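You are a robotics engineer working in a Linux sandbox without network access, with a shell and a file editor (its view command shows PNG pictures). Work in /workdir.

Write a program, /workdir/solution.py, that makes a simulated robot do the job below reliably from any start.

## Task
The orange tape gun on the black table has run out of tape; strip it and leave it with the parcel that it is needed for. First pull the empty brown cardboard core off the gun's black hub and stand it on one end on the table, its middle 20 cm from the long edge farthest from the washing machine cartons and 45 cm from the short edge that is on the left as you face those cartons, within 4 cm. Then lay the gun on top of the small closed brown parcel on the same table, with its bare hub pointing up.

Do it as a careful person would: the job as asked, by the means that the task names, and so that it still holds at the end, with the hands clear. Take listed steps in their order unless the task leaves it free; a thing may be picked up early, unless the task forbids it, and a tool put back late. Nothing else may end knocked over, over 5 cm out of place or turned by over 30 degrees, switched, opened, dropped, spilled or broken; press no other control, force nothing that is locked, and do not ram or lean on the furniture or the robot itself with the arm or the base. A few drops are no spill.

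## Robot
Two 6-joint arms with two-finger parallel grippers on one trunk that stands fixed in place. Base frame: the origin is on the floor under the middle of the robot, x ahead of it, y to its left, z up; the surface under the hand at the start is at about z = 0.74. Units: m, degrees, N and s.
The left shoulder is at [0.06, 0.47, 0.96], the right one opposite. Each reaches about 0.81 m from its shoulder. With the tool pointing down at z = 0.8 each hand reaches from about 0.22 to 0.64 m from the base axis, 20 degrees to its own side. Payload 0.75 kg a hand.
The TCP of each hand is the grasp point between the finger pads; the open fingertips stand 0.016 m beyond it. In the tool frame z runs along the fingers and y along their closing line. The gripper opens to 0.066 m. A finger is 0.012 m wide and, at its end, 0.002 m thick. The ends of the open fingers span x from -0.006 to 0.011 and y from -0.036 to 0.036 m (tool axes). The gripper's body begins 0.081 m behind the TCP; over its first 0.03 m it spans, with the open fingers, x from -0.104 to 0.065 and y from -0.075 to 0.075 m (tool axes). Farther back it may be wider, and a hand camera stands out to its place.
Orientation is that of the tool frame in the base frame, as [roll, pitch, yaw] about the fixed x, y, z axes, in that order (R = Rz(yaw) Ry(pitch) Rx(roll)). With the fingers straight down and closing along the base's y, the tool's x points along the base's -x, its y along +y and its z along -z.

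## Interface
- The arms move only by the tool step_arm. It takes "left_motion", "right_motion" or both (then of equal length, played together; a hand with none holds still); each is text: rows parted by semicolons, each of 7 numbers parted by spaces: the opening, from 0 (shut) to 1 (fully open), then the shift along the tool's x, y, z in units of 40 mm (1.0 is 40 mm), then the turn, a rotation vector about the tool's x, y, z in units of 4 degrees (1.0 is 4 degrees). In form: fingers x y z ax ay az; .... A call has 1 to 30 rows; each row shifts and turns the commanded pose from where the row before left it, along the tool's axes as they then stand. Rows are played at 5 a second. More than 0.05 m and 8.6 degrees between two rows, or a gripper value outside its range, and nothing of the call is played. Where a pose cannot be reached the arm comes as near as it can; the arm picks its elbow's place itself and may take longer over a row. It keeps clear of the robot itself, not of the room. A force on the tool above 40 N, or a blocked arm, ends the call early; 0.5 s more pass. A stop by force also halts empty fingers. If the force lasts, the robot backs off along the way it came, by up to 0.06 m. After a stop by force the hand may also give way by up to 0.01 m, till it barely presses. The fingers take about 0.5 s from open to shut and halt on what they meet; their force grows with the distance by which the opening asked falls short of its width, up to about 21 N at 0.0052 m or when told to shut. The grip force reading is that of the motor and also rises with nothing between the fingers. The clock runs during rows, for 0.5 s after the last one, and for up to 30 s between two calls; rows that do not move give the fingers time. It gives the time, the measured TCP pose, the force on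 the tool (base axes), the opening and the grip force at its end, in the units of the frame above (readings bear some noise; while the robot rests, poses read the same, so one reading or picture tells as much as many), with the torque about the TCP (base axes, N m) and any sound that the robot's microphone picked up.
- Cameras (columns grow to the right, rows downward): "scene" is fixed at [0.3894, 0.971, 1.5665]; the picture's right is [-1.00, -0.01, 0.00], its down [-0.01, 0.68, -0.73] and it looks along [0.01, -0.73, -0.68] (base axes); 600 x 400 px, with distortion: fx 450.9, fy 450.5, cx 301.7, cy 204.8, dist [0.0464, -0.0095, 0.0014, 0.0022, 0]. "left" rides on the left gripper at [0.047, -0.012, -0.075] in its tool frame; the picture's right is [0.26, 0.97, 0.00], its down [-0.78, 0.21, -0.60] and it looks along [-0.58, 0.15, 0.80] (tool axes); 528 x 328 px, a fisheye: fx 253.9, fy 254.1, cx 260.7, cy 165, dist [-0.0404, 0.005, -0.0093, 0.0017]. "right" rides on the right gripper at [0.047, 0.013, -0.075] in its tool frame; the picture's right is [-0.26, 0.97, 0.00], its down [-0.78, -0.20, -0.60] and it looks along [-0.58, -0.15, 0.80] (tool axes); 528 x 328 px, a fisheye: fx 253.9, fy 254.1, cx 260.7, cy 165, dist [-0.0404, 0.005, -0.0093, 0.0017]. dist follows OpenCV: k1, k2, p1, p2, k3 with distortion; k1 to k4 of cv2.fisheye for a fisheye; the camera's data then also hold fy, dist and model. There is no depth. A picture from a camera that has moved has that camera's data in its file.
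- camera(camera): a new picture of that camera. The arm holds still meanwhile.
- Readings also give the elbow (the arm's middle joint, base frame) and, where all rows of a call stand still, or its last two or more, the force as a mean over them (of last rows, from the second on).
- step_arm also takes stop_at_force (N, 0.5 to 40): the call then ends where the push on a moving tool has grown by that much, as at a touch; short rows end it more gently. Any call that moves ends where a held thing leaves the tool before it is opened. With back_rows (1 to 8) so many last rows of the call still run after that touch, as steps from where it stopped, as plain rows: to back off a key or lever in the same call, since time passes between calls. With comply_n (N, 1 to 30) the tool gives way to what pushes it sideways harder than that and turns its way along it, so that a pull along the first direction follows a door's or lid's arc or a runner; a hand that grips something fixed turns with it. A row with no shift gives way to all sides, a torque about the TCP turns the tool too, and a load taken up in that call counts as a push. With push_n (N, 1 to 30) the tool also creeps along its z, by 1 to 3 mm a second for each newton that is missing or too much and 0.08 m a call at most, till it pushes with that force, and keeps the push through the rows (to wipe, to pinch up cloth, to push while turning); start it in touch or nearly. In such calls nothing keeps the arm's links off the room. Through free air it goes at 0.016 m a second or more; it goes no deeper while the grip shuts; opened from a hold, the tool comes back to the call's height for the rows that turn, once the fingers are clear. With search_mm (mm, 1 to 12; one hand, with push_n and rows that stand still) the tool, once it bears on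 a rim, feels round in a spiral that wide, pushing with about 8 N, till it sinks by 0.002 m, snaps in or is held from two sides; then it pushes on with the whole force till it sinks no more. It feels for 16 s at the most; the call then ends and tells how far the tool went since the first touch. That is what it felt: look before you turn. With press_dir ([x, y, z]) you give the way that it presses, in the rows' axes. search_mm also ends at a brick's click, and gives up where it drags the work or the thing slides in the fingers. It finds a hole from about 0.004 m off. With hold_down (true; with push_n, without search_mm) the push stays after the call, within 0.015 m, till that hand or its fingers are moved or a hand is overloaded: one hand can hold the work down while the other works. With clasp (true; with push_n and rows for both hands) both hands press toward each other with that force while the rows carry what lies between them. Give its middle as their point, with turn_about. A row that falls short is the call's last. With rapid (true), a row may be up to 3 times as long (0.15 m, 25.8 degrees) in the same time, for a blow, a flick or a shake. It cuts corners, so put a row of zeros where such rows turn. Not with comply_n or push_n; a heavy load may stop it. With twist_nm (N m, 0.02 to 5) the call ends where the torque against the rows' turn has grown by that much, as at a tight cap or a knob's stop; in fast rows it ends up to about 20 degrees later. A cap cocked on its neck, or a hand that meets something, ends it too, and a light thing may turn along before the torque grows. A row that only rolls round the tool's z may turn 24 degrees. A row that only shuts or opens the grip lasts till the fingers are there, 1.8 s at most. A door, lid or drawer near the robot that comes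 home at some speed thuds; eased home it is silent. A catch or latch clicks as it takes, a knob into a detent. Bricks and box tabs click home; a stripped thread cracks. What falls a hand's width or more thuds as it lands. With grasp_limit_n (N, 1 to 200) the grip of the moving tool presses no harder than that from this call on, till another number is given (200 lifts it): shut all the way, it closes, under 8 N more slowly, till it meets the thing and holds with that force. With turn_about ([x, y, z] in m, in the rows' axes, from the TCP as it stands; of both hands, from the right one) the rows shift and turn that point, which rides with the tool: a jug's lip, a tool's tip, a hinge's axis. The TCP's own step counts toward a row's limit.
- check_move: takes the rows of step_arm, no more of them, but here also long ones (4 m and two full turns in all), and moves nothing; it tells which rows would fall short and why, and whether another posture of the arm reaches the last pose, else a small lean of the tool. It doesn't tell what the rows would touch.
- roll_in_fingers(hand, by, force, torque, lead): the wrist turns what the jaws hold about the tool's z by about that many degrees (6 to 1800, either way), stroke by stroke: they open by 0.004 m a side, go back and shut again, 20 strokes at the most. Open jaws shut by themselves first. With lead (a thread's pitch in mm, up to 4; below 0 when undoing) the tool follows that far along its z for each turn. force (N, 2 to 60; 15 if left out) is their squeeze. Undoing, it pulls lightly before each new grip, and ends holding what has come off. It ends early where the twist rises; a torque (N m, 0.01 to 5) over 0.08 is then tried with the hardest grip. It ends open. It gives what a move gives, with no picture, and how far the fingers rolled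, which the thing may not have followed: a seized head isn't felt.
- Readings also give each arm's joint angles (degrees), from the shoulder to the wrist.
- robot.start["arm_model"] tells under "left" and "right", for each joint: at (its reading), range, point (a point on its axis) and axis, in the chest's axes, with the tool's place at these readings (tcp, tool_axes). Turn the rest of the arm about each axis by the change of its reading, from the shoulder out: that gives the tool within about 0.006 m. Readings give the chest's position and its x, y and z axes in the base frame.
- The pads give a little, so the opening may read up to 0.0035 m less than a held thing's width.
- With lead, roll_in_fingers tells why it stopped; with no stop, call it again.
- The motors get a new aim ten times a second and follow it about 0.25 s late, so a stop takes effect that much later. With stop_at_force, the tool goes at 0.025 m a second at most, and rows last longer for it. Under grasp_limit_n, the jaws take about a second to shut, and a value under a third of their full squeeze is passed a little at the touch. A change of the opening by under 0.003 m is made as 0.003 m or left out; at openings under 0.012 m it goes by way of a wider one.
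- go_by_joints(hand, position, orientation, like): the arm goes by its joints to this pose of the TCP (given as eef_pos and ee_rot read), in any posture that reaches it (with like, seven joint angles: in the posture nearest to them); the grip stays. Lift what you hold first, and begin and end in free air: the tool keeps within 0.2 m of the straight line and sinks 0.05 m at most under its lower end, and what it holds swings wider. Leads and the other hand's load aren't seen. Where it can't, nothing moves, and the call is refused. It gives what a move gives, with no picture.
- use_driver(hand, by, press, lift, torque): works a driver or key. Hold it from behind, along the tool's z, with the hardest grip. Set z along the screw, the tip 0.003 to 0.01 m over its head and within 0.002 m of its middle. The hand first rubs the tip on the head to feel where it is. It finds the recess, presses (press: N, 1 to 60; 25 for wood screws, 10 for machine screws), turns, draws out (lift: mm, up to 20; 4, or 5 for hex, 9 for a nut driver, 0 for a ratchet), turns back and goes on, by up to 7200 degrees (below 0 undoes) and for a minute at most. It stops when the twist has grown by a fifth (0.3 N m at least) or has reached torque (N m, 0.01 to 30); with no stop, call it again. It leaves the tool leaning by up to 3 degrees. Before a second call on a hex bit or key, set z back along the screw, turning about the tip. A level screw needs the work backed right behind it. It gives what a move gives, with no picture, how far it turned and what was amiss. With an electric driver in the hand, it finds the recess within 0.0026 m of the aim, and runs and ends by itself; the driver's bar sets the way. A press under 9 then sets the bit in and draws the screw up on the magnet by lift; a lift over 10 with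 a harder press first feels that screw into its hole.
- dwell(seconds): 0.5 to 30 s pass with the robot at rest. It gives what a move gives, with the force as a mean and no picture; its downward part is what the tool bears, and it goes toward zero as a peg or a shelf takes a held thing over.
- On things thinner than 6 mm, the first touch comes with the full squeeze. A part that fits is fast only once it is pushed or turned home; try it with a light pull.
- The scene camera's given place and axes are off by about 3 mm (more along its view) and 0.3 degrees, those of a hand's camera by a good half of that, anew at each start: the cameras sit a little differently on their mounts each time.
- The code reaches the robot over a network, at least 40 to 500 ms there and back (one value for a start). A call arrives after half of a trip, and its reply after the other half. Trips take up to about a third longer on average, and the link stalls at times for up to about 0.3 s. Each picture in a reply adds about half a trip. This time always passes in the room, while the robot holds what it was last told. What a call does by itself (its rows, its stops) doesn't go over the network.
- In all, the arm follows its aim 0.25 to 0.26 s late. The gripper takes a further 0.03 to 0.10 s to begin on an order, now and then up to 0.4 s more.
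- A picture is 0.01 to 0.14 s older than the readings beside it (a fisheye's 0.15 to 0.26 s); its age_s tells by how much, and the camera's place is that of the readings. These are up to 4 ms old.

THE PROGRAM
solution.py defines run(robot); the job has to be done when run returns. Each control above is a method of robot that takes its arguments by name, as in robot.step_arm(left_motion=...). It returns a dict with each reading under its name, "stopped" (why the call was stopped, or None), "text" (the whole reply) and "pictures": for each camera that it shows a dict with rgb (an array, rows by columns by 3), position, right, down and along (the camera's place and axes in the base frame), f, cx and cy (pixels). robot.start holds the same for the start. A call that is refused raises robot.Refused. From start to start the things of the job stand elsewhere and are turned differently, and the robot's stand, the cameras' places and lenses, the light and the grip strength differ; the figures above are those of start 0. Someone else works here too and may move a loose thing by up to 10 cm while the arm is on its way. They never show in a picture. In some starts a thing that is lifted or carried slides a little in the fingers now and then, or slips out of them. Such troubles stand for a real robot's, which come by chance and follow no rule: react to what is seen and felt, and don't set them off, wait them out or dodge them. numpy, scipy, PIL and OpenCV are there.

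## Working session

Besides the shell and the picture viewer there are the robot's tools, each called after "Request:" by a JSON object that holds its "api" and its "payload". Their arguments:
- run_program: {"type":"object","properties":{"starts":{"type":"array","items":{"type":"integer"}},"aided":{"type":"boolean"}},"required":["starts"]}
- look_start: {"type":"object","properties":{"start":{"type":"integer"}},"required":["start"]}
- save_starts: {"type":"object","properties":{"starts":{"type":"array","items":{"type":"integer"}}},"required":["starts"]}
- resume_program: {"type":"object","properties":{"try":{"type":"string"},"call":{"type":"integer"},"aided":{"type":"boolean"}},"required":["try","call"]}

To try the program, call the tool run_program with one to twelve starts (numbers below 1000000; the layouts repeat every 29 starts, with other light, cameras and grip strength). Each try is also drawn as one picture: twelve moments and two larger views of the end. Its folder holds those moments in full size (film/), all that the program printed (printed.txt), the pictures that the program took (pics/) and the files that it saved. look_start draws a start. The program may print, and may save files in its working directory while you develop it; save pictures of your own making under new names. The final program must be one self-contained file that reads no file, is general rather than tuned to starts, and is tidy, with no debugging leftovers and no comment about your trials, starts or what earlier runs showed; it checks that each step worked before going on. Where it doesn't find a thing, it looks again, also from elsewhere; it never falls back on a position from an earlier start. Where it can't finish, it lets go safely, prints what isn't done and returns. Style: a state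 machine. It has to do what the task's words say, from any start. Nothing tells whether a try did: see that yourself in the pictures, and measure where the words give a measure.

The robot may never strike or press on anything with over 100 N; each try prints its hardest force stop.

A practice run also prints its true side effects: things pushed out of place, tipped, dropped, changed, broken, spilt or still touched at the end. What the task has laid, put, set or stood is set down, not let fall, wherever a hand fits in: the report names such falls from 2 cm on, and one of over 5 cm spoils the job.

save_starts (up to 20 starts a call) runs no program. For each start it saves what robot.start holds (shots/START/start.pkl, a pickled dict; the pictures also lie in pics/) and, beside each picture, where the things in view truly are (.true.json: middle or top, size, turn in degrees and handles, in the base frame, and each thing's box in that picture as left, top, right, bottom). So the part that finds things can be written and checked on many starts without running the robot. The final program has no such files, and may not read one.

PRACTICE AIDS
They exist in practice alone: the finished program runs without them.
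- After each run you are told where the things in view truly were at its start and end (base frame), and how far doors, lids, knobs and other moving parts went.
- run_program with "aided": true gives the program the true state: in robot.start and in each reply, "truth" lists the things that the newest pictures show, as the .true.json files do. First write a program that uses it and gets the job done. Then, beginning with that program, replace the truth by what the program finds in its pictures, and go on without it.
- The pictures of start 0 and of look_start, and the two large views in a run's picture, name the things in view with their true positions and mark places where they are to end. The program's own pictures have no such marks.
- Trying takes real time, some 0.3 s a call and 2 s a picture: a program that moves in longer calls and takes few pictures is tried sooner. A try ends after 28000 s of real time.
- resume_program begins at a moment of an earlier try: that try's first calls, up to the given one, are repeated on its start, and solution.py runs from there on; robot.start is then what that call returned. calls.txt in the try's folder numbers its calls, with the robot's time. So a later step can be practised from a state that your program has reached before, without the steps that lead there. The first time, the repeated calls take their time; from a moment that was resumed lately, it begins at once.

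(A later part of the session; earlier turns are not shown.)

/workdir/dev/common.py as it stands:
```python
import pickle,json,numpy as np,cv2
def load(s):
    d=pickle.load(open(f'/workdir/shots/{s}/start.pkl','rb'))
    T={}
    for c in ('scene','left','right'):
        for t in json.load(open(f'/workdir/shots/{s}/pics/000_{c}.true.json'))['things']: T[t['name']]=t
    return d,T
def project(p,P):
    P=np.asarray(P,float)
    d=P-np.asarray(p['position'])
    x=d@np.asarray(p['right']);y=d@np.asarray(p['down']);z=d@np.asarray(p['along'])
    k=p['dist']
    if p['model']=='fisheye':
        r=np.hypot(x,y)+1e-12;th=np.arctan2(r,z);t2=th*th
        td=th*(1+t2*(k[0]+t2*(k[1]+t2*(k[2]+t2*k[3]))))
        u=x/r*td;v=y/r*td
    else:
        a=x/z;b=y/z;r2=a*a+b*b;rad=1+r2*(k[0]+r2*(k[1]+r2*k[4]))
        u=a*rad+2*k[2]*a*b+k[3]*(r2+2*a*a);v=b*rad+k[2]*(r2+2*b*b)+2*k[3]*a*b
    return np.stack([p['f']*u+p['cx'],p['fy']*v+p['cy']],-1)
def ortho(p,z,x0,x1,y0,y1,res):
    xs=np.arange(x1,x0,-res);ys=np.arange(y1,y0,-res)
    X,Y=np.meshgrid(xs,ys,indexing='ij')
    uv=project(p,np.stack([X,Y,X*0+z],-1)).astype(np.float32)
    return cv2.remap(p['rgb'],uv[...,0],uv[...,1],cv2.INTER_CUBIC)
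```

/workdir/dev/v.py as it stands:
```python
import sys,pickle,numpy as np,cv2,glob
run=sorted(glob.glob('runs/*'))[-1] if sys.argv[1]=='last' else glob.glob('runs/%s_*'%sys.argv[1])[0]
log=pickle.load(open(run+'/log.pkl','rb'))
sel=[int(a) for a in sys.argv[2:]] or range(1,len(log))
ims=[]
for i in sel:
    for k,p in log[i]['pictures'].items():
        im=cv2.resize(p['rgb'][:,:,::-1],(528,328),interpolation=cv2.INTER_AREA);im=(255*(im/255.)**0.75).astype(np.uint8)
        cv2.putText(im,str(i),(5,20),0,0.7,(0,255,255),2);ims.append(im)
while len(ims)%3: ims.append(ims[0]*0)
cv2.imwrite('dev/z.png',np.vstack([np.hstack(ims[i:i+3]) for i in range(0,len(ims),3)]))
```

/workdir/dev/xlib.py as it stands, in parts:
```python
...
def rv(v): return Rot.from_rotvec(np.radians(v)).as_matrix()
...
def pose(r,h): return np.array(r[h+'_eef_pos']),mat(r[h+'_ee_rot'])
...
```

```bash
cd /workdir; cat > dev/fr.py <<'E'
import sys; sys.path.insert(0,'dev')
from xlib import *
import glob
def fk(m,q):
    R=np.eye(3);t=np.zeros(3)
    for i in range(7):
        if i==2: continue
        a=np.array(m['axis'][i]);pt=np.array(m['point'][i]);r=rv(a*(q[i]-m['at'][i]))
        t=t+R@(pt-r@pt);R=R@r
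    return R@np.array(m['tcp'])+t+[0,0,0.9599],R@np.array(m['tool_axes']).T
def ik(m,p,R,q):
    q=np.array(q,float)
    def e(q):
        p1,R1=fk(m,q);return np.r_[p-p1,Rot.from_matrix(R@R1.T).as_rotvec()]
    for _ in range(5):
        e0=e(q);J=np.stack([(e0-e(q+np.eye(7)[i]*0.01))/0.01 for i in range(7)],1);q+=np.linalg.lstsq(J,e0,rcond=1e-6)[0]
    return q
if __name__=='__main__':
  for run in sorted(glob.glob('runs/005*')):
    M,D=pickle.load(open(run+'/fr.pkl','rb'))
    for h in('left','right'):
        QC=[];Q=[];err=[]
        for C,r,k in D:
            q=np.array(r[h+'_joint angles']);QC.append(ik(M[h],*C[h],q));Q.append(q);err.append(fk(M[h],q)[0]-r[h+'_eef_pos'])
        QC=np.array(QC);Q=np.array(Q);E=Q-QC
        print(run,h,'fk err',np.abs(err).max(0))
        for b in range(3):
            sl=slice(25*b+1,25*b+25);dq=np.diff(Q,axis=0,prepend=Q[:1])[sl];e=E[sl]
            print('  ',' | '.join('%5.2f(%.2f) %5.2f(%.2f)'%(e[dq[:,j]>.35,j].mean(),e[dq[:,j]>.35,j].std(),e[dq[:,j]<-.35,j].mean(),e[dq[:,j]<-.35,j].std()) for j in(0,1,3,4,5,6)))
E
python3 dev/fr.py 2>/dev/null
```

```text
runs/005_start1 left fk err [0.0005 0.0006 0.001 ]
   -0.10(0.06)  0.16(0.07) |  0.09(0.10)  2.09(0.17) | -0.12(0.16)  0.87(0.05) | -0.11(0.15)  0.14(0.09) | -0.25(0.09)  0.32(0.04) | -0.25(0.13)  0.35(0.19)
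   -0.21(0.10)  0.21(0.08) |  0.16(0.08)  2.41(0.27) | -0.13(0.27)  0.82(0.12) | -0.47(0.19)  0.05(0.27) | -0.08(0.21)  0.33(0.28) | -0.24(0.33)  0.32(0.16)
   -0.13(0.08)  0.15(0.11) |  0.10(0.11)  2.11(0.05) |  0.03(0.20)  0.92(0.21) | -0.11(0.15)  0.12(0.06) | -0.40(0.17)  0.12(0.20) | -0.14(0.08)  0.17(0.14)
runs/005_start1 right fk err [0.0005 0.0006 0.0008]
   -0.20(0.02)  0.23(0.08) |  0.14(0.06)  2.19(0.08) |  0.10(0.17)  0.96(0.13) | -0.24(0.14)  0.13(0.09) | -0.50(0.13)  0.27(0.10) | -0.19(0.14)  0.20(0.16)
   -0.16(0.05)  0.20(0.13) |  0.24(0.07)  2.27(0.11) | -0.18(0.20)  0.80(0.18) | -0.44(0.27)  0.16(0.09) | -0.20(0.17)  0.51(0.22) | -0.23(0.19)  0.33(0.28)
   -0.22(0.09)  0.22(0.17) |  0.03(0.15)  2.22(0.20) | -0.13(0.25)  0.92(0.34) | -0.07(0.17)  0.32(0.13) | -0.47(0.25)  0.37(0.16) | -0.09(0.13)  0.10(0.24)
runs/005_start4 left fk err [0.0007 0.0007 0.0008]
   -0.20(0.08)  0.19(0.15) | -0.05(0.10)  2.27(0.16) | -0.06(0.20)  0.79(0.10) | -0.29(0.01)  0.21(0.13) | -0.07(0.18)  0.24(0.20) | -0.26(0.16)  0.36(0.26)
   -0.07(0.13)  0.24(0.13) |  0.12(0.03)  2.51(0.33) | -0.09(0.25)  0.92(0.20) | -0.33(0.34) -0.03(0.24) | -0.24(0.22)  0.28(0.23) | -0.03(0.37)  0.23(0.40)
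   -0.09(0.11)  0.11(0.10) | -0.02(0.16)  2.21(0.10) | -0.01(0.17)  1.10(0.22) | -0.10(0.13)  0.26(0.06) | -0.49(0.16)  0.02(0.21) | -0.23(0.16)  0.24(0.26)
runs/005_start4 right fk err [0.0006 0.0008 0.0008]
   -0.20(0.02)  0.25(0.11) |  0.03(0.15)  2.25(0.17) | -0.18(0.23)  1.26(0.36) | -0.28(0.09)  0.22(0.14) | -0.43(0.31)  0.14(0.11) | -0.19(0.15)  0.34(0.17)
   -0.25(0.04)  0.24(0.10) |  0.22(0.17)  2.25(0.16) | -0.15(0.24)  1.03(0.23) | -0.39(0.24)  0.15(0.15) | -0.17(0.29)  0.29(0.22) | -0.28(0.23)  0.50(0.29)
   -0.13(0.11)  0.30(0.07) |  0.27(0.06)  2.12(0.16) | -0.01(0.14)  0.77(0.23) | -0.21(0.11)  0.33(0.12) | -0.31(0.21)  0.03(0.23) | -0.22(0.16)  0.25(0.18)
runs/005_start8 left fk err [0.0005 0.0007 0.0007]
   -0.16(0.09)  0.21(0.06) |  0.08(0.10)  1.99(0.12) | -0.11(0.18)  0.97(0.22) | -0.34(0.11)  0.28(0.12) | -0.25(0.15)  0.31(0.13) | -0.24(0.13)  0.24(0.04)
   -0.18(0.06)  0.20(0.01) |  0.09(0.15)  2.29(0.18) | -0.23(0.23)  1.03(0.27) | -0.52(0.14)  0.16(0.14) | -0.26(0.30)  0.32(0.41) | -0.28(0.24)  0.29(0.19)
   -0.25(0.10)  0.13(0.05) |  0.04(0.05)  1.97(0.03) | -0.03(0.11)  0.94(0.09) | -0.14(0.15)  0.37(0.12) | -0.35(0.10)  0.16(0.11) | -0.23(0.16)  0.16(0.11)
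runs/005_start8 right fk err [0.0005 0.0006 0.0009]
   -0.17(0.06)  0.16(0.06) |  0.01(0.16)  2.32(0.19) |  0.02(0.18)  0.97(0.22) | -0.18(0.10)  0.09(0.13) | -0.46(0.21)  0.29(0.16) | -0.18(0.20)  0.25(0.25)
   -0.11(0.11)  0.17(0.10) |  0.14(0.07)  2.44(0.08) | -0.10(0.15)  0.80(0.12) | -0.31(0.25)  0.13(0.17) | -0.20(0.14)  0.40(0.18) | -0.11(0.19)  0.32(0.24)
   -0.16(0.10)  0.02(0.05) |  0.07(0.08)  2.39(0.12) | -0.07(0.14)  0.66(0.26) | -0.05(0.17)  0.33(0.17) | -0.31(0.18)  0.19(0.14) | -0.21(0.23)  0.01(0.14)
```

```bash
cd /workdir; cat > dev/fr2.py <<'E'
import sys; sys.path.insert(0,'dev')
from fr import *
for run in sorted(glob.glob('runs/005*')):
    M,D=pickle.load(open(run+'/fr.pkl','rb'))
    for h in('left','right'):
        E=[];T=[]
        for C,r,k in D:
            if k=='go':continue
            q=np.array(r[h+'_joint angles']);qc=ik(M[h],*C[h],q);q=ik(M[h],*pose(r,h),q)
            p,R=fk(M[h],q);J=[]
            for i in(0,1,3,4,5,6):
                p1,R1=fk(M[h],q+np.eye(7)[i]*0.01);J.append(np.r_[p1-p,Rot.from_matrix(R1@R.T).as_rotvec()]/np.radians(.01))
            T.append(np.array(J)@np.r_[r[h+'_contact_force'],r[h+'_torque']]);E.append((q-qc)[[0,1,3,4,5,6]])
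        E=np.array(E);T=np.array(T);o=[]
        for j in range(6):
            c=np.polyfit(T[:,j],E[:,j],1);o.append('%.2f %+.2f (%.2f)'%(c[0],c[1],np.std(E[:,j]-np.polyval(c,T[:,j]))))
        print(run[-6:],h,' | '.join(o))
E
python3 dev/fr2.py
```

```text
start1 left 0.10 -0.01 (0.15) | -0.02 +1.43 (0.90) | 0.11 +0.40 (0.19) | 0.25 -0.02 (0.24) | -0.05 +0.02 (0.26) | 1.27 -0.01 (0.28)
start1 right 0.15 +0.02 (0.21) | -0.06 +1.38 (0.93) | 0.10 +0.39 (0.24) | -0.02 -0.08 (0.31) | -0.05 -0.02 (0.37) | 0.23 +0.03 (0.28)
start4 left 0.16 -0.01 (0.14) | 0.00 +1.46 (0.98) | 0.10 +0.46 (0.26) | 0.28 -0.01 (0.26) | -0.04 -0.05 (0.30) | 2.79 +0.01 (0.34)
start4 right 0.19 +0.04 (0.18) | -0.03 +1.35 (0.93) | 0.13 +0.46 (0.28) | -0.03 -0.05 (0.28) | -0.07 -0.10 (0.31) | 2.20 +0.07 (0.34)
start8 left 0.13 -0.02 (0.14) | -0.04 +1.35 (0.86) | 0.12 +0.40 (0.18) | 0.28 +0.03 (0.30) | -0.06 +0.02 (0.29) | -0.67 -0.02 (0.29)
start8 right 0.05 +0.02 (0.15) | 0.10 +1.32 (1.02) | 0.10 +0.39 (0.21) | -0.09 -0.02 (0.28) | -0.05 -0.05 (0.31) | 1.24 +0.03 (0.28)
```

```bash
cd /workdir; cat > dev/xlib.py <<'E'
import numpy as np, pickle, cv2
from scipy.spatial.transform import Rotation as Rot
np.set_printoptions(precision=4,suppress=True,linewidth=160)
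def rpy(R): return Rot.from_matrix(R).as_euler('xyz',degrees=True)
def mat(e): return Rot.from_euler('xyz',e,degrees=True).as_matrix()
def rv(v): return Rot.from_rotvec(np.radians(v)).as_matrix()
DOWN=np.diag([-1.,1,-1])
L1,L2,L3,BEND=0.3059,0.300,0.1998,11.31
SH={'left':np.array([.06,.47,.9599]),'right':np.array([.06,-.47,.9599])}
MIR={'left':np.array([-1,1,1,-1,1,-1]),'right':np.ones(6)}
UP=np.array([-.18,.1,-.08,-.22,-.28,-.23]);DN=np.array([.18,2.22,.92,.22,.26,.23])
def fk(h,q):
    A=rv([0,0,q[0]]);R=A@rv([0,q[1]+q[2],0])
    p=SH[h]+L1*(A@rv([0,q[1]+BEND,0]))[:,2]+L2*R[:,2]
    R=R@Rot.from_euler('ZYZ',q[3:],degrees=True).as_matrix()
    return p+L3*R[:,2],R
def ik(h,p,R):
    w=p-L3*R[:,2]-SH[h];d=np.linalg.norm(w)
    az=np.degrees(np.arctan2(w[1],w[0]));el=np.degrees(np.arctan2(np.hypot(*w[:2]),w[2]))
    a=el-np.degrees(np.arccos(np.clip((L1*L1+d*d-L2*L2)/(2*L1*d),-1,1)));b=el+np.degrees(np.arccos(np.clip((L2*L2+d*d-L1*L1)/(2*L2*d),-1,1)))
    return np.r_[az,a-BEND,b-a+BEND,Rot.from_matrix((rv([0,0,az])@rv([0,b,0])).T@R).as_euler('ZYZ',degrees=True)]
def pose(r,h): return np.array(r[h+'_eef_pos']),mat(r[h+'_ee_rot'])
def show(tag,r,h):
    print(tag,'t',r['time'],'p',r[h+'_eef_pos'],'r',r[h+'_ee_rot'],'F',r[h+'_contact_force'],'w',r[h+'_width'],'gf',r[h+'_grip_force'],'stop',r['stopped'])
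class X:
    def __init__(s,robot):
        s.robot=robot;s.r=robot.start;s.log=[robot.start];s.g={'left':1,'right':1};s.e={'left':(UP+DN)/2,'right':(UP+DN)/2}
    def step(s,h,rw,**k):
        for i in range(0,len(rw),30):
            s.r=s.robot.step_arm(**{h+'_motion':';'.join(rw[i:i+30])},**k)
            if s.r['stopped']: break
        return s.r
    def go(s,h,p,R):
        s.r=s.robot.go_by_joints(hand=h,position=[float(v) for v in p],orientation=[float(v) for v in rpy(R)])
        s.e[h]=np.clip(ik(h,*pose(s.r,h))-ik(h,p,R),UP,DN)
    def line(s,h,p1,R1,step=0.02,**k):
        p0,R0=pose(s.r,h);w=Rot.from_matrix(R0.T@R1).as_rotvec(degrees=True)
        n=max(2,int(np.ceil(max(np.linalg.norm(p1-p0)/step,np.linalg.norm(w)/5))))
        q=ik(h,p0,R0);e=s.e[h].copy();pc,Rc=fk(h,q-e);out=[];anchor=q.copy()
        for t in np.arange(1,n+1)/n:
            q=ik(h,p0+t*(p1-p0),R0@rv(w*t));d=q-anchor
            e=np.where(d>.08,UP,np.where(d<-.08,DN,e));anchor=np.where(abs(d)>.08,q,anchor)
            pn,Rn=fk(h,q-e)
            out.append(' '.join('%.4f'%v for v in [s.g[h],*(Rc.T@(pn-pc)/.04),*(Rot.from_matrix(Rc.T@Rn).as_rotvec(degrees=True)/4)]));pc,Rc=pn,Rn
        s.e[h]=e
        s.step(h,out,**k)
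        return pose(s.r,h)[0]-p1
    def move(s,h,p,R,it=3,tol=0.0012,**k):
        for i in range(it):
            d=s.line(h,np.array(p),R,**k);print('     miss',d*1000)
            if np.linalg.norm(d)<tol or s.r['stopped']: break
    def shift(s,h,d,**k):
        p0,R0=pose(s.r,h);print('     miss',s.line(h,p0+d,R0,**k)*1000)
    def grip(s,h,g,**k):
        s.g[h]=g;s.step(h,['%.3f 0 0 0 0 0 0'%g]*2,**k)
    def pic(s,*cams):
        for c in cams:
            r=s.robot.camera(camera=c);r['state']=s.r;s.log.append(r)
        s.T={t['name']:t for t in r.get('truth',[])}
        return r['pictures'][c]
    def tr(s):
        print('   TR',[(n[-4:],s.T[n]['centre'],s.T[n].get('tilt'),s.T[n].get('yaw')) for n in('empty tape core','orange tape gun') if n in s.T])
    def save(s): pickle.dump(s.log,open('log.pkl','wb'))
E
cat > dev/e2.py <<'E'
def run(robot):
    x=X(robot);h='right'
    core=np.array([t for t in robot.start['truth'] if t['name']=='empty tape core'][0]['centre'])
    R=rv([1.9,0.6,-1])@DOWN
    p=np.array([core[0]-0.004,core[1]+0.040-0.003,0.86])
    x.g[h]=0.36
    x.go(h,p+[0,0,0.03],R);x.move(h,p,R);show('pre',x.r,h);x.pic(h)
    for z in(.835,.828,.824,.820):
        p[2]=z;x.move(h,p,R,it=1,step=0.005);show('down',x.r,h)
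    x.pic(h)
    x.grip(h,0);show('shut',x.r,h);x.pic(h);x.tr()
    for i in range(5):
        x.shift(h,[0,0,0.008],step=0.004);show('up',x.r,h);x.pic(h);x.tr()
    x.pic('scene')
    x.save()
E
cat dev/xlib.py dev/e2.py > solution.py
```

```text
(no output)
```

Request:
{"api": "run_program", "payload": {"starts": [1], "aided": true}}

```text
start 1: the program ran to its end; ended at 15 s after 21 calls; force stops 0; side effects: spent core is still touched; picture: runs/006_start1/film.png
truly, at the start (base frame, m): empty tape core middle [0.397, -0.127, 0.783], turned 60.0 degrees; packing table top [0.505, 0.0, 0.74], turned -90.0 degrees; orange tape gun middle [0.487, -0.166, 0.782], turned -90.0 degrees; parcel middle [0.647, 0.106, 0.8], turned -58.0 degrees; orange gun brake knob middle [0.397, -0.128, 0.823], turned to 0.0 degrees (shut 0.0, open 180.0); orange gun hub middle [0.397, -0.129, 0.777], turned to -0.0 degrees (shut 0.0, open 360.0); orange gun wiper middle [0.396, -0.246, 0.782], turned to 0.0 degrees (shut -20.0, open 50.0); orange gun roller middle [0.461, -0.226, 0.782], turned to -0.0 degrees (shut 0.0, open 360.0); orange gun tape guide middle [0.488, -0.208, 0.786], turned to -0.2 degrees (shut 0.0, open 38.0); clear tape roll middle [0.418, -0.362, 0.776], turned -165.0 degrees
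truly, at the end (base frame, m): empty tape core middle [0.383, -0.129, 0.797], turned 50.0 degrees; packing table top [0.505, 0.0, 0.74], turned -90.0 degrees; orange tape gun middle [0.473, -0.167, 0.784], turned -89.0 degrees; parcel middle [0.647, 0.106, 0.8], turned -58.0 degrees; orange gun brake knob middle [0.389, -0.13, 0.837], turned to 0.0 degrees (shut 0.0, open 180.0); orange gun hub middle [0.382, -0.13, 0.792], turned to -10.1 degrees (shut 0.0, open 360.0); orange gun tape guide middle [0.475, -0.208, 0.787], turned to -0.2 degrees (shut 0.0, open 38.0); orange gun roller middle [0.447, -0.227, 0.787], turned to -0.0 degrees (shut 0.0, open 360.0); orange gun wiper middle [0.383, -0.248, 0.795], turned to -0.0 degrees (shut -20.0, open 50.0); clear tape roll middle [0.418, -0.362, 0.776], turned -165.0 degrees
truly, parts that move: orange gun brake knob turns from 0 (shut) to 180 (open) degrees: 0 at the start, 0 to 0 on the way, 0 at the end; orange gun hub turns from 0 (shut) to 360 (open) degrees: -0 at the start, -10.1 to -0 on the way, -10.1 at the end; orange gun wiper turns from -20 (shut) to 50 (open) degrees: 0 at the start, 0 to 0 on the way, -0 at the end; orange gun roller turns from 0 (shut) to 360 (open) degrees: -0 at the start, -0 to -0 on the way, -0 at the end; orange gun tape guide turns from 0 (shut) to 38 (open) degrees: -0.2 at the start, -0.2 to -0.2 on the way, -0.2 at the end; orange gun hub spring slides from 0 (shut) to 4 (open) mm: 1.5 at the start, 1.5 to 1.8 on the way, 1.8 at the end
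     miss [ 0.3  0.  -0.6]
pre t 2.2 p [0.3933, -0.09, 0.8594] r [178.2, -0.8, 179.0] F [2.0, 3.1, 5.9] w 0.0242 gf 0.1 stop None
     miss [ 0.9 -0.1 -2.1]
down t 3.9 p [0.3939, -0.0901, 0.8329] r [178.2, -0.8, 178.8] F [3.3, 3.4, 5.5] w 0.0242 gf 0.0 stop None
     miss [1.1 0.1 3.6]
down t 4.9 p [0.3941, -0.0899, 0.8316] r [177.8, -0.3, 178.9] F [8.1, 5.8, 13.5] w 0.0246 gf 1.3 stop None
     miss [1.9 1.  7.9]
down t 5.9 p [0.3949, -0.089, 0.8319] r [177.4, 0.2, 178.9] F [2.3, 0.7, 17.4] w 0.0246 gf 1.8 stop None
     miss [ 2.5  2.2 12. ]
down t 7.1 p [0.3955, -0.0878, 0.832] r [177.1, 0.3, 179.2] F [-10.2, -13.2, 23.2] w 0.0246 gf 1.2 stop None
shut t 8.4 p [0.3956, -0.0879, 0.8285] r [177.4, 0.2, 179.6] F [-4.2, -8.2, 20.0] w 0.0037 gf 24.9 stop None
   TR [('core', [0.394, -0.126, 0.783], 0, 51.0), (' gun', [0.481, -0.17, 0.783], 0, -93.0)]
     miss [-2.4 -1.1 -6.4]
up t 9.7 p [0.3932, -0.089, 0.8301] r [178.0, -0.4, 179.8] F [-10.3, -12.6, -2.5] w 0.0035 gf 25.2 stop None
   TR [('core', [0.392, -0.127, 0.784], 1, 51.0), (' gun', [0.479, -0.169, 0.782], 1, -93.0)]
     miss [-1.5 -1.  -7.8]
up t 11.1 p [0.3917, -0.09, 0.8303] r [178.3, -0.8, 179.7] F [-1.9, -2.6, -6.1] w 0.0035 gf 25.1 stop None
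   TR [('core', [0.39, -0.128, 0.784], 1, 51.0), (' gun', [0.478, -0.169, 0.782], 1, -91.0)]
     miss [-1.4 -1.3 -5.9]
up t 12.3 p [0.3903, -0.0913, 0.8324] r [178.9, -1.4, 179.7] F [-2.2, -4.0, -9.3] w 0.0035 gf 25.7 stop None
   TR [('core', [0.388, -0.13, 0.786], 2, 51.0), (' gun', [0.477, -0.169, 0.783], 2, -90.0)]
     miss [-1.  -0.3 -4.7]
up t 13.6 p [0.3893, -0.0916, 0.8357] r [179.3, -1.8, 179.8] F [1.5, -0.1, -12.6] w 0.0035 gf 25.1 stop None
   TR [('core', [0.386, -0.13, 0.789], 3, 51.0), (' gun', [0.475, -0.168, 0.783], 3, -90.0)]
     miss [ 0.2  0.4 -0.1]
up t 14.9 p [0.3895, -0.0912, 0.8436] r [179.3, -1.8, 179.8] F [0.8, -0.5, -11.5] w 0.0035 gf 25.2 stop None
   TR [('core', [0.383, -0.129, 0.797], 7, 50.0), (' gun', [0.473, -0.167, 0.784], 8, -89.0)]
```

```bash
cd /workdir; python3 dev/v.py last 2 3 4 6 8 9; head -12 $(ls -d runs/* | tail -1)/printed.txt
```

```text
     miss [ 0.3  0.  -0.6]
pre t 2.2 p [0.3933, -0.09, 0.8594] r [178.2, -0.8, 179.0] F [2.0, 3.1, 5.9] w 0.0242 gf 0.1 stop None
     miss [ 0.9 -0.1 -2.1]
down t 3.9 p [0.3939, -0.0901, 0.8329] r [178.2, -0.8, 178.8] F [3.3, 3.4, 5.5] w 0.0242 gf 0.0 stop None
     miss [1.1 0.1 3.6]
down t 4.9 p [0.3941, -0.0899, 0.8316] r [177.8, -0.3, 178.9] F [8.1, 5.8, 13.5] w 0.0246 gf 1.3 stop None
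     miss [1.9 1.  7.9]
down t 5.9 p [0.3949, -0.089, 0.8319] r [177.4, 0.2, 178.9] F [2.3, 0.7, 17.4] w 0.0246 gf 1.8 stop None
     miss [ 2.5  2.2 12. ]
down t 7.1 p [0.3955, -0.0878, 0.832] r [177.1, 0.3, 179.2] F [-10.2, -13.2, 23.2] w 0.0246 gf 1.2 stop None
shut t 8.4 p [0.3956, -0.0879, 0.8285] r [177.4, 0.2, 179.6] F [-4.2, -8.2, 20.0] w 0.0037 gf 24.9 stop None
   TR [('core', [0.394, -0.126, 0.783], 0, 51.0), (' gun', [0.481, -0.17, 0.783], 0, -93.0)]
```

View /workdir/dev/z.png

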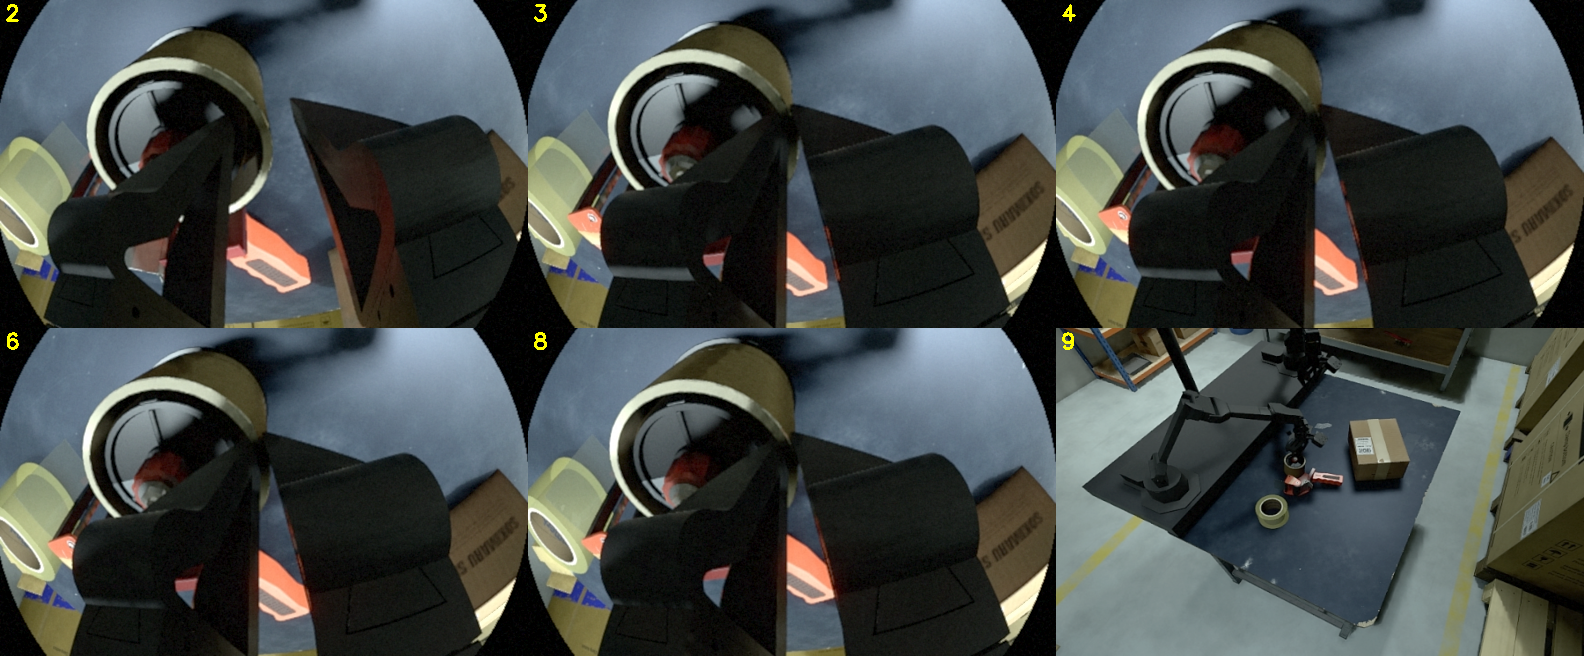

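```bash
cd /workdir; cat > dev/fing.py <<'E'
import sys; sys.path.insert(0,'dev')
from common import *
from xlib import *
log=pickle.load(open('runs/006_start1/log.pkl','rb'))
def rays(p,uv):
    K=np.array([[p['f'],0,p['cx']],[0,p['fy'],p['cy']],[0,0,1]])
    u=cv2.fisheye.undistortPoints(np.array(uv,float)[None],K,np.array(p['dist']))[0]
    return u[:,:1]*p['right']+u[:,1:]*p['down']+p['along']
def bp(c,st,uv,x=0.007):
    p=c['pictures']['right'];t,R=pose(st,'right');w=st['right_width']
    o=R.T@(p['position']-t);d=rays(p,uv)@R
    X=o+d*((x-o[0])/d[:,:1]);X[:,1]=abs(X[:,1])-w/2
    print(w,np.round(X[:,1:]*1000,1).tolist())
bp(log[0],log[0],[(342,88),(400,97),(480,120),(181,129),(120,170),(65,205),(25,215)])
bp(log[2],log[2]['state'],[(291,98),(380,112),(440,120),(470,118),(500,150),(505,200),(228,112),(170,155),(110,195),(65,200),(50,230),(228,250),(345,280)])
bp(log[3],log[3]['state'],[(792-528,104),(880-528,120),(920-528,130),(950-528,128),(985-528,170),(720-528,140),(660-528,180),(615-528,192),(600-528,230)])
E
python3 dev/fing.py
```

```text
0.066 [[3.9, 25.0], [23.0, 7.0], [45.5, -18.3], [2.7, 22.1], [27.4, -0.0], [57.0, -16.5], [109.3, -17.7]]
0.0246 [[2.3, 23.7], [30.6, -2.7], [48.7, -14.4], [61.9, -16.6], [60.5, -35.2], [47.2, -51.3], [0.6, 25.0], [21.1, 0.0], [43.2, -17.0], [79.6, -13.2], [76.3, -32.3], [-7.0, -45.0], [4.2, -55.8]]
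0.0037 [[0.9, 25.0], [30.2, -3.6], [40.2, -13.9], [50.4, -16.1], [49.9, -36.9], [24.6, 8.2], [46.2, -10.0], [73.9, -10.6], [68.1, -32.9]]
```

```bash
cd /workdir; cat > dev/vis0.py <<'E'
import numpy as np, cv2
from scipy.spatial.transform import Rotation as Rot
from common import project
def circle(x,y,r,n=48):
    a=np.arange(n)*2*np.pi/n; return np.c_[x+r*np.cos(a),y+r*np.sin(a)]
def outline(pts,z,sign=1,step=4,closed=True):
    """samples with inward normals of a level polygon (mm)"""
    p=np.array(pts,float);q=np.roll(p,-1,0)
    s=np.sign(np.sum(p[:,0]*q[:,1]-p[:,1]*q[:,0]))*sign
    if not closed: p,q=p[:-1],q[:-1]
    out=[]
    for a,b in zip(p,q):
        l=np.linalg.norm(b-a);n=max(1,round(l/step));t=(b-a)/l
        for u in (np.arange(n)+.5)/n: out.append([*(a+u*(b-a))/1000,z/1000,-t[1]*s,t[0]*s,0])
    return np.array(out)
def measure(img,cam,P,N,reach):
    uv=project(cam,P);T=np.cross(N,[0,0,1.]);t=project(cam,P+1e-4*T)-uv;t/=np.linalg.norm(t,axis=1,keepdims=True)
    n=np.c_[-t[:,1],t[:,0]];n*=np.sign(((project(cam,P+1e-4*N)-uv)*n).sum(1))[:,None]
    s=np.arange(-reach-1,reach+1.01,.5)
    prof=0
    for k in(-1,0,1):
        g=(uv[:,None]+s[None,:,None]*n[:,None]+k*t[:,None]).astype(np.float32)
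        prof=prof+cv2.remap(img,g[...,0],g[...,1],cv2.INTER_LINEAR,borderMode=cv2.BORDER_REPLICATE)/3
    d=prof[:,2:]-prof[:,:-2];s=s[1:-1]
    pk=(d[:,1:-1]>=d[:,2:])&(d[:,1:-1]>=d[:,:-2])
    sc=np.where(pk,np.minimum(d[:,1:-1],.08)*np.exp(-(s[1:-1]/reach)**2),-1);j=sc.argmax(1)+1;i=np.arange(len(P))
    a,b,c=d[i,j-1],d[i,j],d[i,j+1]
    off=s[j]+.25*(a-c)/np.minimum(a-2*b+c,-1e-6)
    ok=(sc.max(1)>0)&(uv>3).all(1)&(uv<np.array(img.shape[::-1])-4).all(1)
    return uv+np.clip(off,-reach,reach)[:,None]*n,n,np.where(ok,np.clip((b-.01)/.03,0,1),0)
def hidden(P,eye,blocks):
    h=np.zeros(len(P),bool)
    for x,y,r,top in np.array(blocks)/1000:
        d=(eye-P)[:,:2]*((top-P[:,2])/(eye[2]-P[:,2]))[:,None];e=np.array([x,y])-P[:,:2]
        u=np.clip((d*e).sum(1)/((d*d).sum(1)+1e-12),0,1)
        h|=(top>P[:,2]+.003)&(np.linalg.norm(e-u[:,None]*d,axis=1)<r)
    return h
E
cat > dev/ref.py <<'E'
import sys; sys.path.insert(0,'dev')
from vis0 import *
from common import *
from xlib import pose,rv
from scipy.optimize import least_squares
np.set_printoptions(precision=2,suppress=True,linewidth=160)
Q=pickle.load(open('dev/Q.pkl','rb'));log=pickle.load(open('runs/003_start1/log.pkl','rb'))
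FING=np.array([[11,0,17],[-3,0,17],[11,3,17],[16,38,-26],[-10,38,-26],[16,45,-60],[16,0,-60],[-15,0,-60]])/1000
def fmask(p,r,h):
    t,R=pose(r,h);m=np.zeros(p['rgb'].shape[:2],np.uint8)
    for s in(1,-1):
        F=(FING+[0,r[h+'_width']/2,0])*[1,s,1]
        A=(F[:,None,None]+(F[None,:,None]-F[:,None,None])*np.linspace(0,1,12)[:,None])
        for a in A.reshape(-1,12,3): cv2.polylines(m,[project(p,a@R.T+t).astype(np.int32)],False,1,3)
    cs,_=cv2.findContours(m,cv2.RETR_EXTERNAL,cv2.CHAIN_APPROX_NONE);cv2.drawContours(m,cs,-1,1,-1)
    return m
parts=dict(
 rimo=(circle(.5,1,42),79,1),rimi=(circle(.5,1,38),79,-1),
 plate=([(16.5,-82),(19,-78.5),(32,-78),(66,-83.5),(73,-88),(76,-96),(74,-104),(68,-109),(36,-118.5),(23,-119.5),(19.5,-116.5)],85,1),
 inlay=([(195,35.5),(201,20),(133,-3),(130,11.5)],47.8,-1),
 handle=([(95,7.5),(112,10),(140,25),(185,40),(200,48),(206,46),(216,18),(214,12),(190,10),(178,3),(168,2),(158,-5),(146,-7),(135,-13),(121,-15),(108,-26),(99,-28)],47.8,1),
 wall=([(78.9,6.9),(89.2,8.2),(96,-56.8),(84.8,-58.4)],72.3,1),
 label=([(58.3,-21.1),(72.5,-18.5),(76.5,-52.3),(61.5,-54.4)],3,1))
BL=[(0,0,43,79),(0,0,13,92),(64,-97,14,85),(35,-98,21,85)]+[(84+6*t,2-55*t,7,72) for t in np.linspace(0,1,6)]
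if __name__=='__main__':
  O=np.array([.397,-.128,.74])
  S={k:outline(*v,step=3) for k,v in parts.items()};names=list(S)
  imgs=[cv2.GaussianBlur(np.sqrt(q['rgb'].astype(np.float32)@np.float32([.7,.3,0])/255),(0,0),.7) for q in Q]
  masks=[fmask(log[i+1]['pictures']['right'],dict(zip(['right_eef_pos','right_ee_rot','right_width'],v)),'right') for i,v in enumerate([([0.4351,-0.1568,0.893],[-179.7,-0.3,-179.9],.066)]*1)]*6
  def cam(p,x):
    R=Rot.from_rotvec(x[:3]).as_matrix();q=dict(p)
    for k in('right','down','along'): q[k]=R@p[k]
    q['position']=p['position']+x[3:];return q
  def pts(k,y):
    P=S[k][:,:3];c=P.mean(0);return (P-c)*[1+y[3],1+y[4],1]+c+y[:3]
  x=np.zeros(36+5*len(names))
  for reach in(6,4,3,2,2):
    M=[]
    for i in range(6):
        q=cam(Q[i],x[6*i:6*i+6])
        for j,k in enumerate(names):
            P=pts(k,x[36+5*j:41+5*j]);tg,n,w=measure(imgs[i],q,P+O,S[k][:,3:],reach)
            u=np.clip(tg.astype(int),0,[527,327]);w=w*~hidden(P,q['position']-O,BL)*(masks[i][u[:,1],u[:,0]]==0)
            M.append((i,j,k,tg,n,w))
    def f(x):
        C=[cam(Q[i],x[6*i:6*i+6]) for i in range(6)];Y=x[36:].reshape(-1,5)
        r=[w*((project(C[i],pts(k,Y[j])+O)-tg)*n).sum(1) for i,j,k,tg,n,w in M]
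        r+=[Y[0,:3]/1e-5,Y[1,:3]/1e-5,[(Y[0,3]*42+Y[1,3]*38)*100,(Y[0,3]-Y[0,4])*1e4,(Y[1,3]-Y[1,4])*1e4,Y[6,2]/2e-4,Y[2,0]/2e-4,Y[2,1]/2e-4],Y[:,3:].ravel()/.05]
        return np.concatenate(r)
    s=least_squares(f,x,loss='cauchy',f_scale=.5*max(1,reach/3),x_scale=0.001,max_nfev=25);x=s.x
  for j,k in enumerate(names): print(k,x[36+5*j:39+5*j]*1000,x[39+5*j:41+5*j]*100,'z',S[k][0,2]*1000+x[38+5*j]*1000,[round(float(w.mean()),1) for i,jj,_,_,_,w in M if jj==j])
  print(np.degrees(x[:36].reshape(6,6)[:,:3]).T)
  Q2=[cam(Q[i],x[6*i:6*i+6]) for i in range(6)];pickle.dump(Q2,open('dev/Q2.pkl','wb'))
  ims=[]
  for i in(0,1,2,3):
    im=cv2.resize(Q[i]['rgb'][:,:,::-1],None,fx=1.6,fy=1.6);im[cv2.resize(masks[i],None,fx=1.6,fy=1.6)>0]+=np.uint8([40,0,0])
    for ii,j,k,tg,n,w in M:
        if ii==i:
            for u,ww in zip(project(Q2[i],pts(k,x[36+5*j:41+5*j])+O),w): cv2.circle(im,tuple(((u+.5)*1.6).astype(int)),1,(0,255,0) if ww>.3 else (255,0,255),-1)
    ims.append(im)
  cv2.imwrite('dev/z.png',np.vstack([np.hstack(ims[:2]),np.hstack(ims[2:])]))
E
time python3 dev/ref.py
```

```text
rimo [-0.  0. -0.] [1.04 1.04] z 78.99973870208092 [0.5, 0.6, 0.6, 0.6, 0.8, 0.7]
rimi [ 0. -0.  0.] [-1.15 -1.15] z 79.00013776973307 [0.5, 0.7, 0.7, 0.7, 0.8, 0.7]
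plate [ 2.09  1.55 -1.02] [ 2.27 -1.24] z 83.97874145276205 [0.8, 0.6, 0.6, 0.9, 1.0, 0.8]
inlay [-5.2  -0.47  8.5 ] [-3.59  3.05] z 56.30041677658008 [1.0, 1.0, 1.0, 0.5, 0.2, 1.0]
handle [-4.11  0.38  7.69] [-3.75  2.4 ] z 55.4938165609617 [0.7, 0.8, 0.9, 0.3, 0.3, 0.7]
wall [-0.69  1.64  1.06] [11.06 -2.03] z 73.36164724424518 [0.8, 0.8, 1.0, 0.6, 0.9, 0.8]
label [1.18 2.57 0.08] [13.87  2.39] z 3.0832221025745827 [0.8, 0.9, 0.8, 0.5, 0.2, 1.0]
[[ 1.31  0.7   0.79  1.14  0.56  0.37]
 [-1.39 -0.98 -0.62 -0.89 -0.21 -0.38]
 [ 0.91  0.97  0.93  0.81  0.61  0.67]]
real	0m8.354s
user	0m12.523s
sys	0m0.140s
```

View /workdir/dev/z.png

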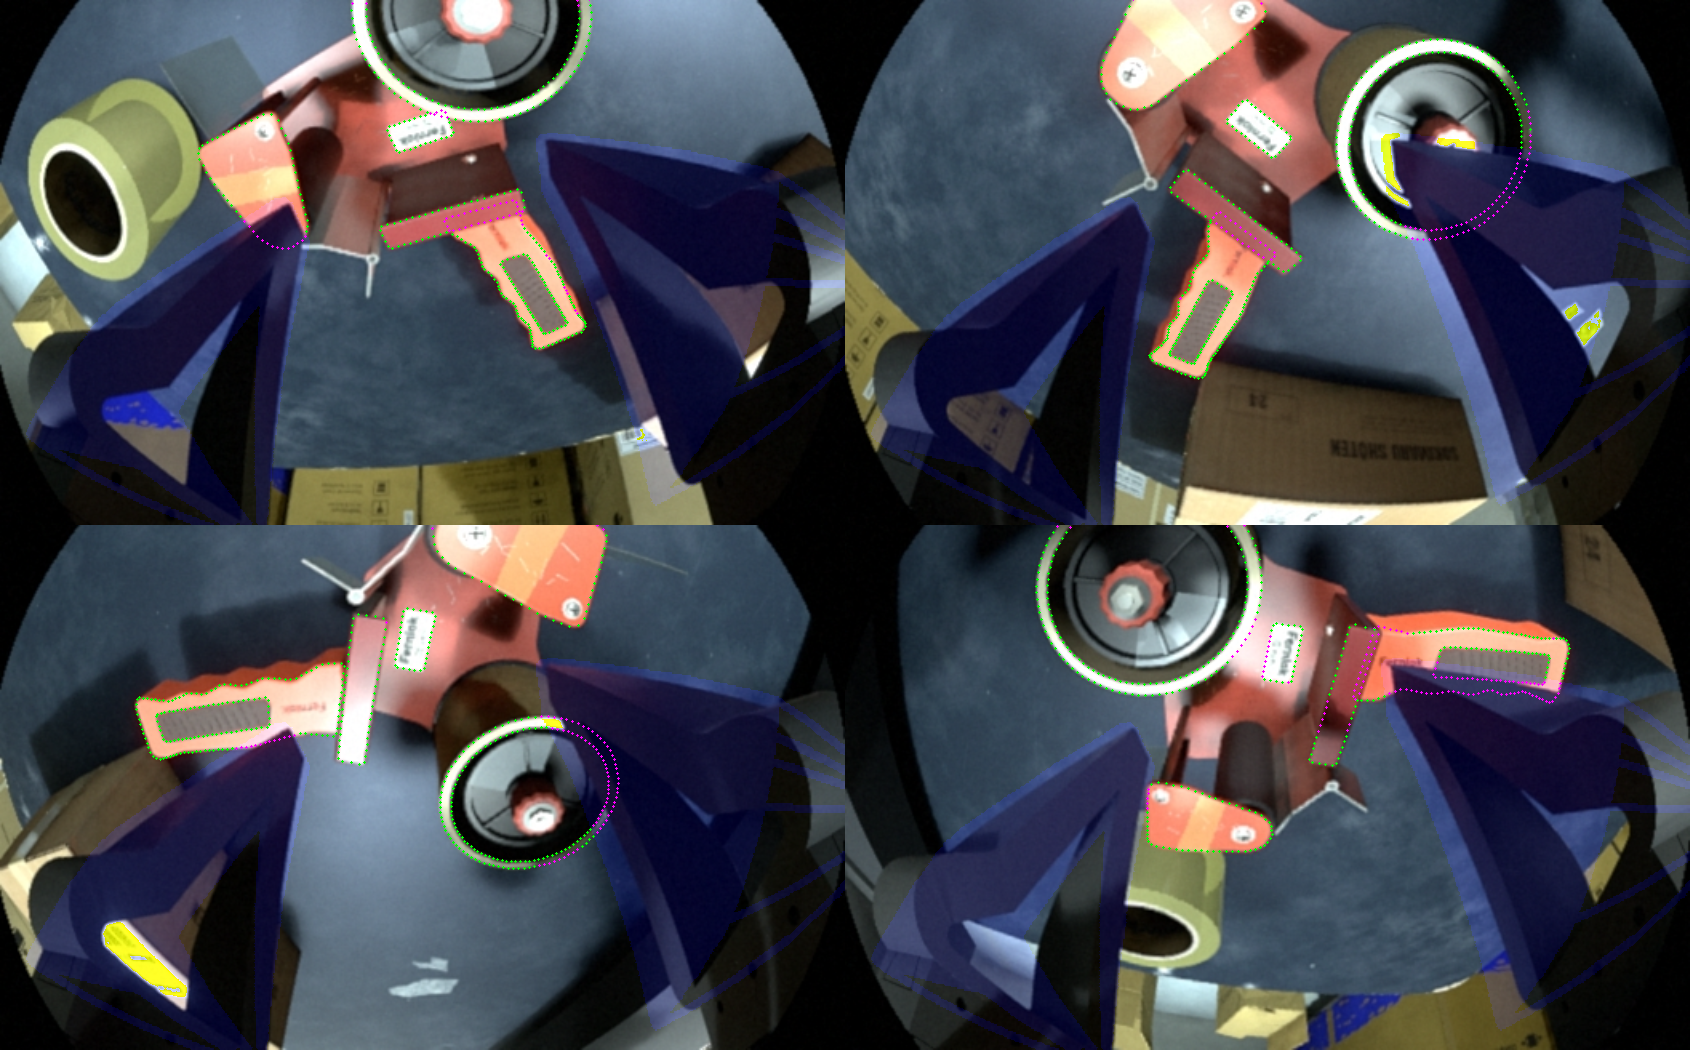

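```bash
cd /workdir; cat > dev/ref2.py <<'E'
import sys; sys.path.insert(0,'dev')
from ref import *
Q=pickle.load(open('dev/Q2.pkl','rb'));O=np.array([.397,-.128,.74])
G=rv([0,0,-0.85])
for q in Q:
    for k in('right','down','along'): q[k]=G@q[k]
    q['position']=G@(q['position']-O)+O
pickle.dump(Q,open('dev/Q3.pkl','wb'))
def adj(k,t,s):
    p=np.array(parts[k][0],float);c=outline(*parts[k],step=3)[:,:2].mean(0)*1000
    return ((p-c)*(1+np.array(s)/100)+c+t)@G[:2,:2].T
P=dict(plate=(adj('plate',[2.09,1.55],[2.27,-1.24]),84,1,True),inlay=(adj('inlay',[-5.2,-.47],[-3.59,3.05]),56,-1,True),
 handle=(adj('handle',[-4.11,.38],[-3.75,2.4]),56,1,False),wall=(adj('wall',[-.69,1.64],[11,-2]),73.4,1,True),label=(adj('label',[1.18,2.57],[13.9,2.4]),3,1,True),
 back=(np.array([(88,12),(45,11)]),3,-1,False),front=(np.array([(-5,-45),(12,-105)]),3,1,False),knob=(circle(0,0,11,8),88,1,True))
imgs=[cv2.GaussianBlur(np.sqrt(q['rgb'].astype(np.float32)@np.float32([.7,.3,0])/255),(0,0),.7) for q in Q]
imr=[cv2.GaussianBlur(np.sqrt(q['rgb'][...,0].astype(np.float32)/255),(0,0),.7) for q in Q]
mask=fmask(log[1]['pictures']['right'],dict(zip(['right_eef_pos','right_ee_rot','right_width'],([0.4351,-0.1568,0.893],[-179.7,-0.3,-179.9],.066))),'right')
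for k,(V,z,sg,cl) in P.items():
    V0=V=np.array(V,float);n=len(V);idx=[(i,(i+1)%n) for i in range(n if cl else n-1)]
    a=np.sum(V[:,0]*np.roll(V[:,1],-1)-V[:,1]*np.roll(V[:,0],-1));s=(np.sign(a) if n>2 else 1)*sg
    if k in('back','front'): s=1 if k=='back' else 1
    W=[];N=[]
    for i,j in idx:
        l=np.linalg.norm(V[j]-V[i]);m=max(2,round(l/2));t=(V[j]-V[i])/l
        for u in(np.arange(m)+.5)/m: w=np.zeros(n);w[i]=1-u;w[j]=u;W.append(w);N.append([-t[1]*s,t[0]*s,0])
    W=np.array(W);N=np.array(N);x=np.r_[V.ravel(),z]
    def pts(x): return np.c_[W@x[:-1].reshape(-1,2),np.full(len(W),x[-1])]/1000
    for reach in(4,3,2,2):
        M=[]
        for i in range(6):
            tg,nn,w=measure((imr if k=='knob' else imgs)[i],Q[i],pts(x)+O,N,reach);u=np.clip(tg.astype(int),0,[527,327])
            M.append((tg,nn,w*~hidden(pts(x),Q[i]['position']-O,BL if k!='knob' else [])*(mask[u[:,1],u[:,0]]==0)))
        f=lambda x:np.concatenate([w*((project(Q[i],pts(x)+O)-tg)*nn).sum(1) for i,(tg,nn,w) in enumerate(M)]+[(x[:-1]-V0.ravel())/2,[(x[-1]-z)/(3 if k=='knob' else .05)]])
        x=least_squares(f,x,loss='cauchy',f_scale=.5).x
    print(k,'z %.1f'%x[-1],[tuple(v) for v in np.round(x[:-1].reshape(-1,2),1).tolist()],[round(float(m[2].mean()),1) for m in M])
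# hub ring + ring fit on the pinch pictures
log=pickle.load(open('runs/006_start1/log.pkl','rb'))
S=np.r_[outline(circle(0,0,42.3),0,1),outline(circle(0,0,37.7),0,-1)]
for i in range(1,9):
    c=log[i];p=c['pictures']['right'];t,R=pose(c['state'],'right');m=fmask(p,c['state'],'right')
    tr=[a for a in c['truth'] if a['name']=='empty tape core'][0]
    img=cv2.GaussianBlur(np.sqrt(p['rgb'].astype(np.float32)@np.float32([.7,.3,0])/255),(0,0),.7)
    best=[]
    for dz in(0,.004,.008):
      x=np.r_[np.array(tr['centre'])+[-.003,-.003,.036+dz],0,0]
      def pts(x): r=rv([x[3],x[4],0]);return S[:,:3]@r.T+x[:3]
      for reach in(14,10,6,4,3,2):
        tg,nn,w=measure(img,p,pts(x),S[:,3:],reach);u=np.clip(tg.astype(int),0,[527,327]);w=w*(m[u[:,1],u[:,0]]==0)
        s=least_squares(lambda x:w*((project(p,pts(x))-tg)*nn).sum(1),x,loss='cauchy',f_scale=reach/4,x_scale=[.001]*3+[1,1]);x=s.x
      best.append(((w*(abs(s.fun)<.7)).sum(),x))
    sc,x=max(best,key=lambda a:a[0]);C=rv([x[3],x[4],0]).T
    print(i,round(sc),'tilt',x[3:],'rim-tcp (level)',C@(x[:3]-t)*1000,'true tcp - read',(np.array(tr['centre'])+[0,0,.036]-C@(x[:3]-t)-t)*1000,tr['tilt'])
E
python3 dev/ref2.py
```

```text
plate z 84.0 [(16.2, -80.3), (19.3, -77.9), (34.0, -77.3), (68.6, -83.4), (74.4, -87.5), (76.7, -95.7), (75.2, -103.6), (70.3, -107.9), (36.2, -117.4), (22.7, -117.9), (19.7, -114.6)] [0.8, 0.6, 0.6, 0.9, 1.0, 0.8]
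inlay z 56.3 [(189.2, 33.1), (195.0, 16.9), (128.2, -6.1), (126.2, 8.6)] [1.0, 1.0, 1.0, 0.5, 0.2, 1.0]
handle z 55.8 [(93.2, 4.3), (105.6, 7.6), (135.2, 23.8), (176.0, 36.4), (191.9, 45.6), (199.9, 43.5), (210.1, 15.0), (206.5, 8.8), (188.0, 7.3), (176.5, 1.0), (163.6, -0.8), (153.8, -7.3), (141.6, -8.4), (131.8, -15.2), (118.0, -16.4), (108.1, -27.0), (96.5, -30.0)] [0.8, 0.9, 0.9, 0.3, 0.3, 0.8]
wall z 73.4 [(77.4, 6.4), (88.9, 8.0), (95.4, -56.0), (82.9, -57.2)] [0.8, 0.8, 1.0, 0.6, 1.0, 0.8]
label z 3.0 [(58.1, -18.5), (74.8, -17.0), (77.8, -51.4), (60.9, -53.1)] [0.8, 0.9, 0.8, 0.5, 0.2, 1.0]
back z 3.0 [(88.0, 12.3), (45.0, 13.3)] [0.4, 0.8, 0.7, 1.0, 1.0, 0.1]
front z 3.0 [(-0.1, -44.9), (14.4, -104.9)] [0.8, 0.4, 0.4, 0.4, 0.6, 0.0]
knob z 88.5 [(12.2, -0.6), (9.5, 7.3), (-1.3, 13.0), (-9.4, 7.6), (-11.6, 0.0), (-6.7, -9.1), (0.4, -11.6), (9.1, -7.3)] [0.5, 0.3, 1.0, 1.0, 0.4, 0.0]
1 69 tilt [0.97 1.77] rim-tcp (level) [  0.56 -37.66 -42.2 ] true tcp - read [3.14 0.66 1.8 ] 0
2 62 tilt [-0.53  2.34] rim-tcp (level) [ -1.21 -37.49 -11.16] true tcp - read [ 3.71 -0.71 -1.84] 1
3 47 tilt [0.24 2.49] rim-tcp (level) [ -5.48 -38.15  -7.68] true tcp - read [ 3.88  0.05 -1.82] 0
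4 48 tilt [1.22 2.61] rim-tcp (level) [ -5.41 -38.2   -7.1 ] true tcp - read [ 4.21  0.2  -3.  ] 1
5 47 tilt [1.13 3.09] rim-tcp (level) [ -5.49 -38.06  -6.75] true tcp - read [ 3.79  0.06 -3.55] 1
6 48 tilt [0.95 3.99] rim-tcp (level) [ -5.56 -38.61  -7.31] true tcp - read [ 3.26 -0.09 -3.09] 2
7 48 tilt [1.43 4.99] rim-tcp (level) [ -5.2  -38.59  -7.25] true tcp - read [ 1.9   0.19 -3.45] 3
8 47 tilt [2.15 8.91] rim-tcp (level) [ -4.69 -38.62  -7.05] true tcp - read [-1.81  0.82 -3.55] 7
```

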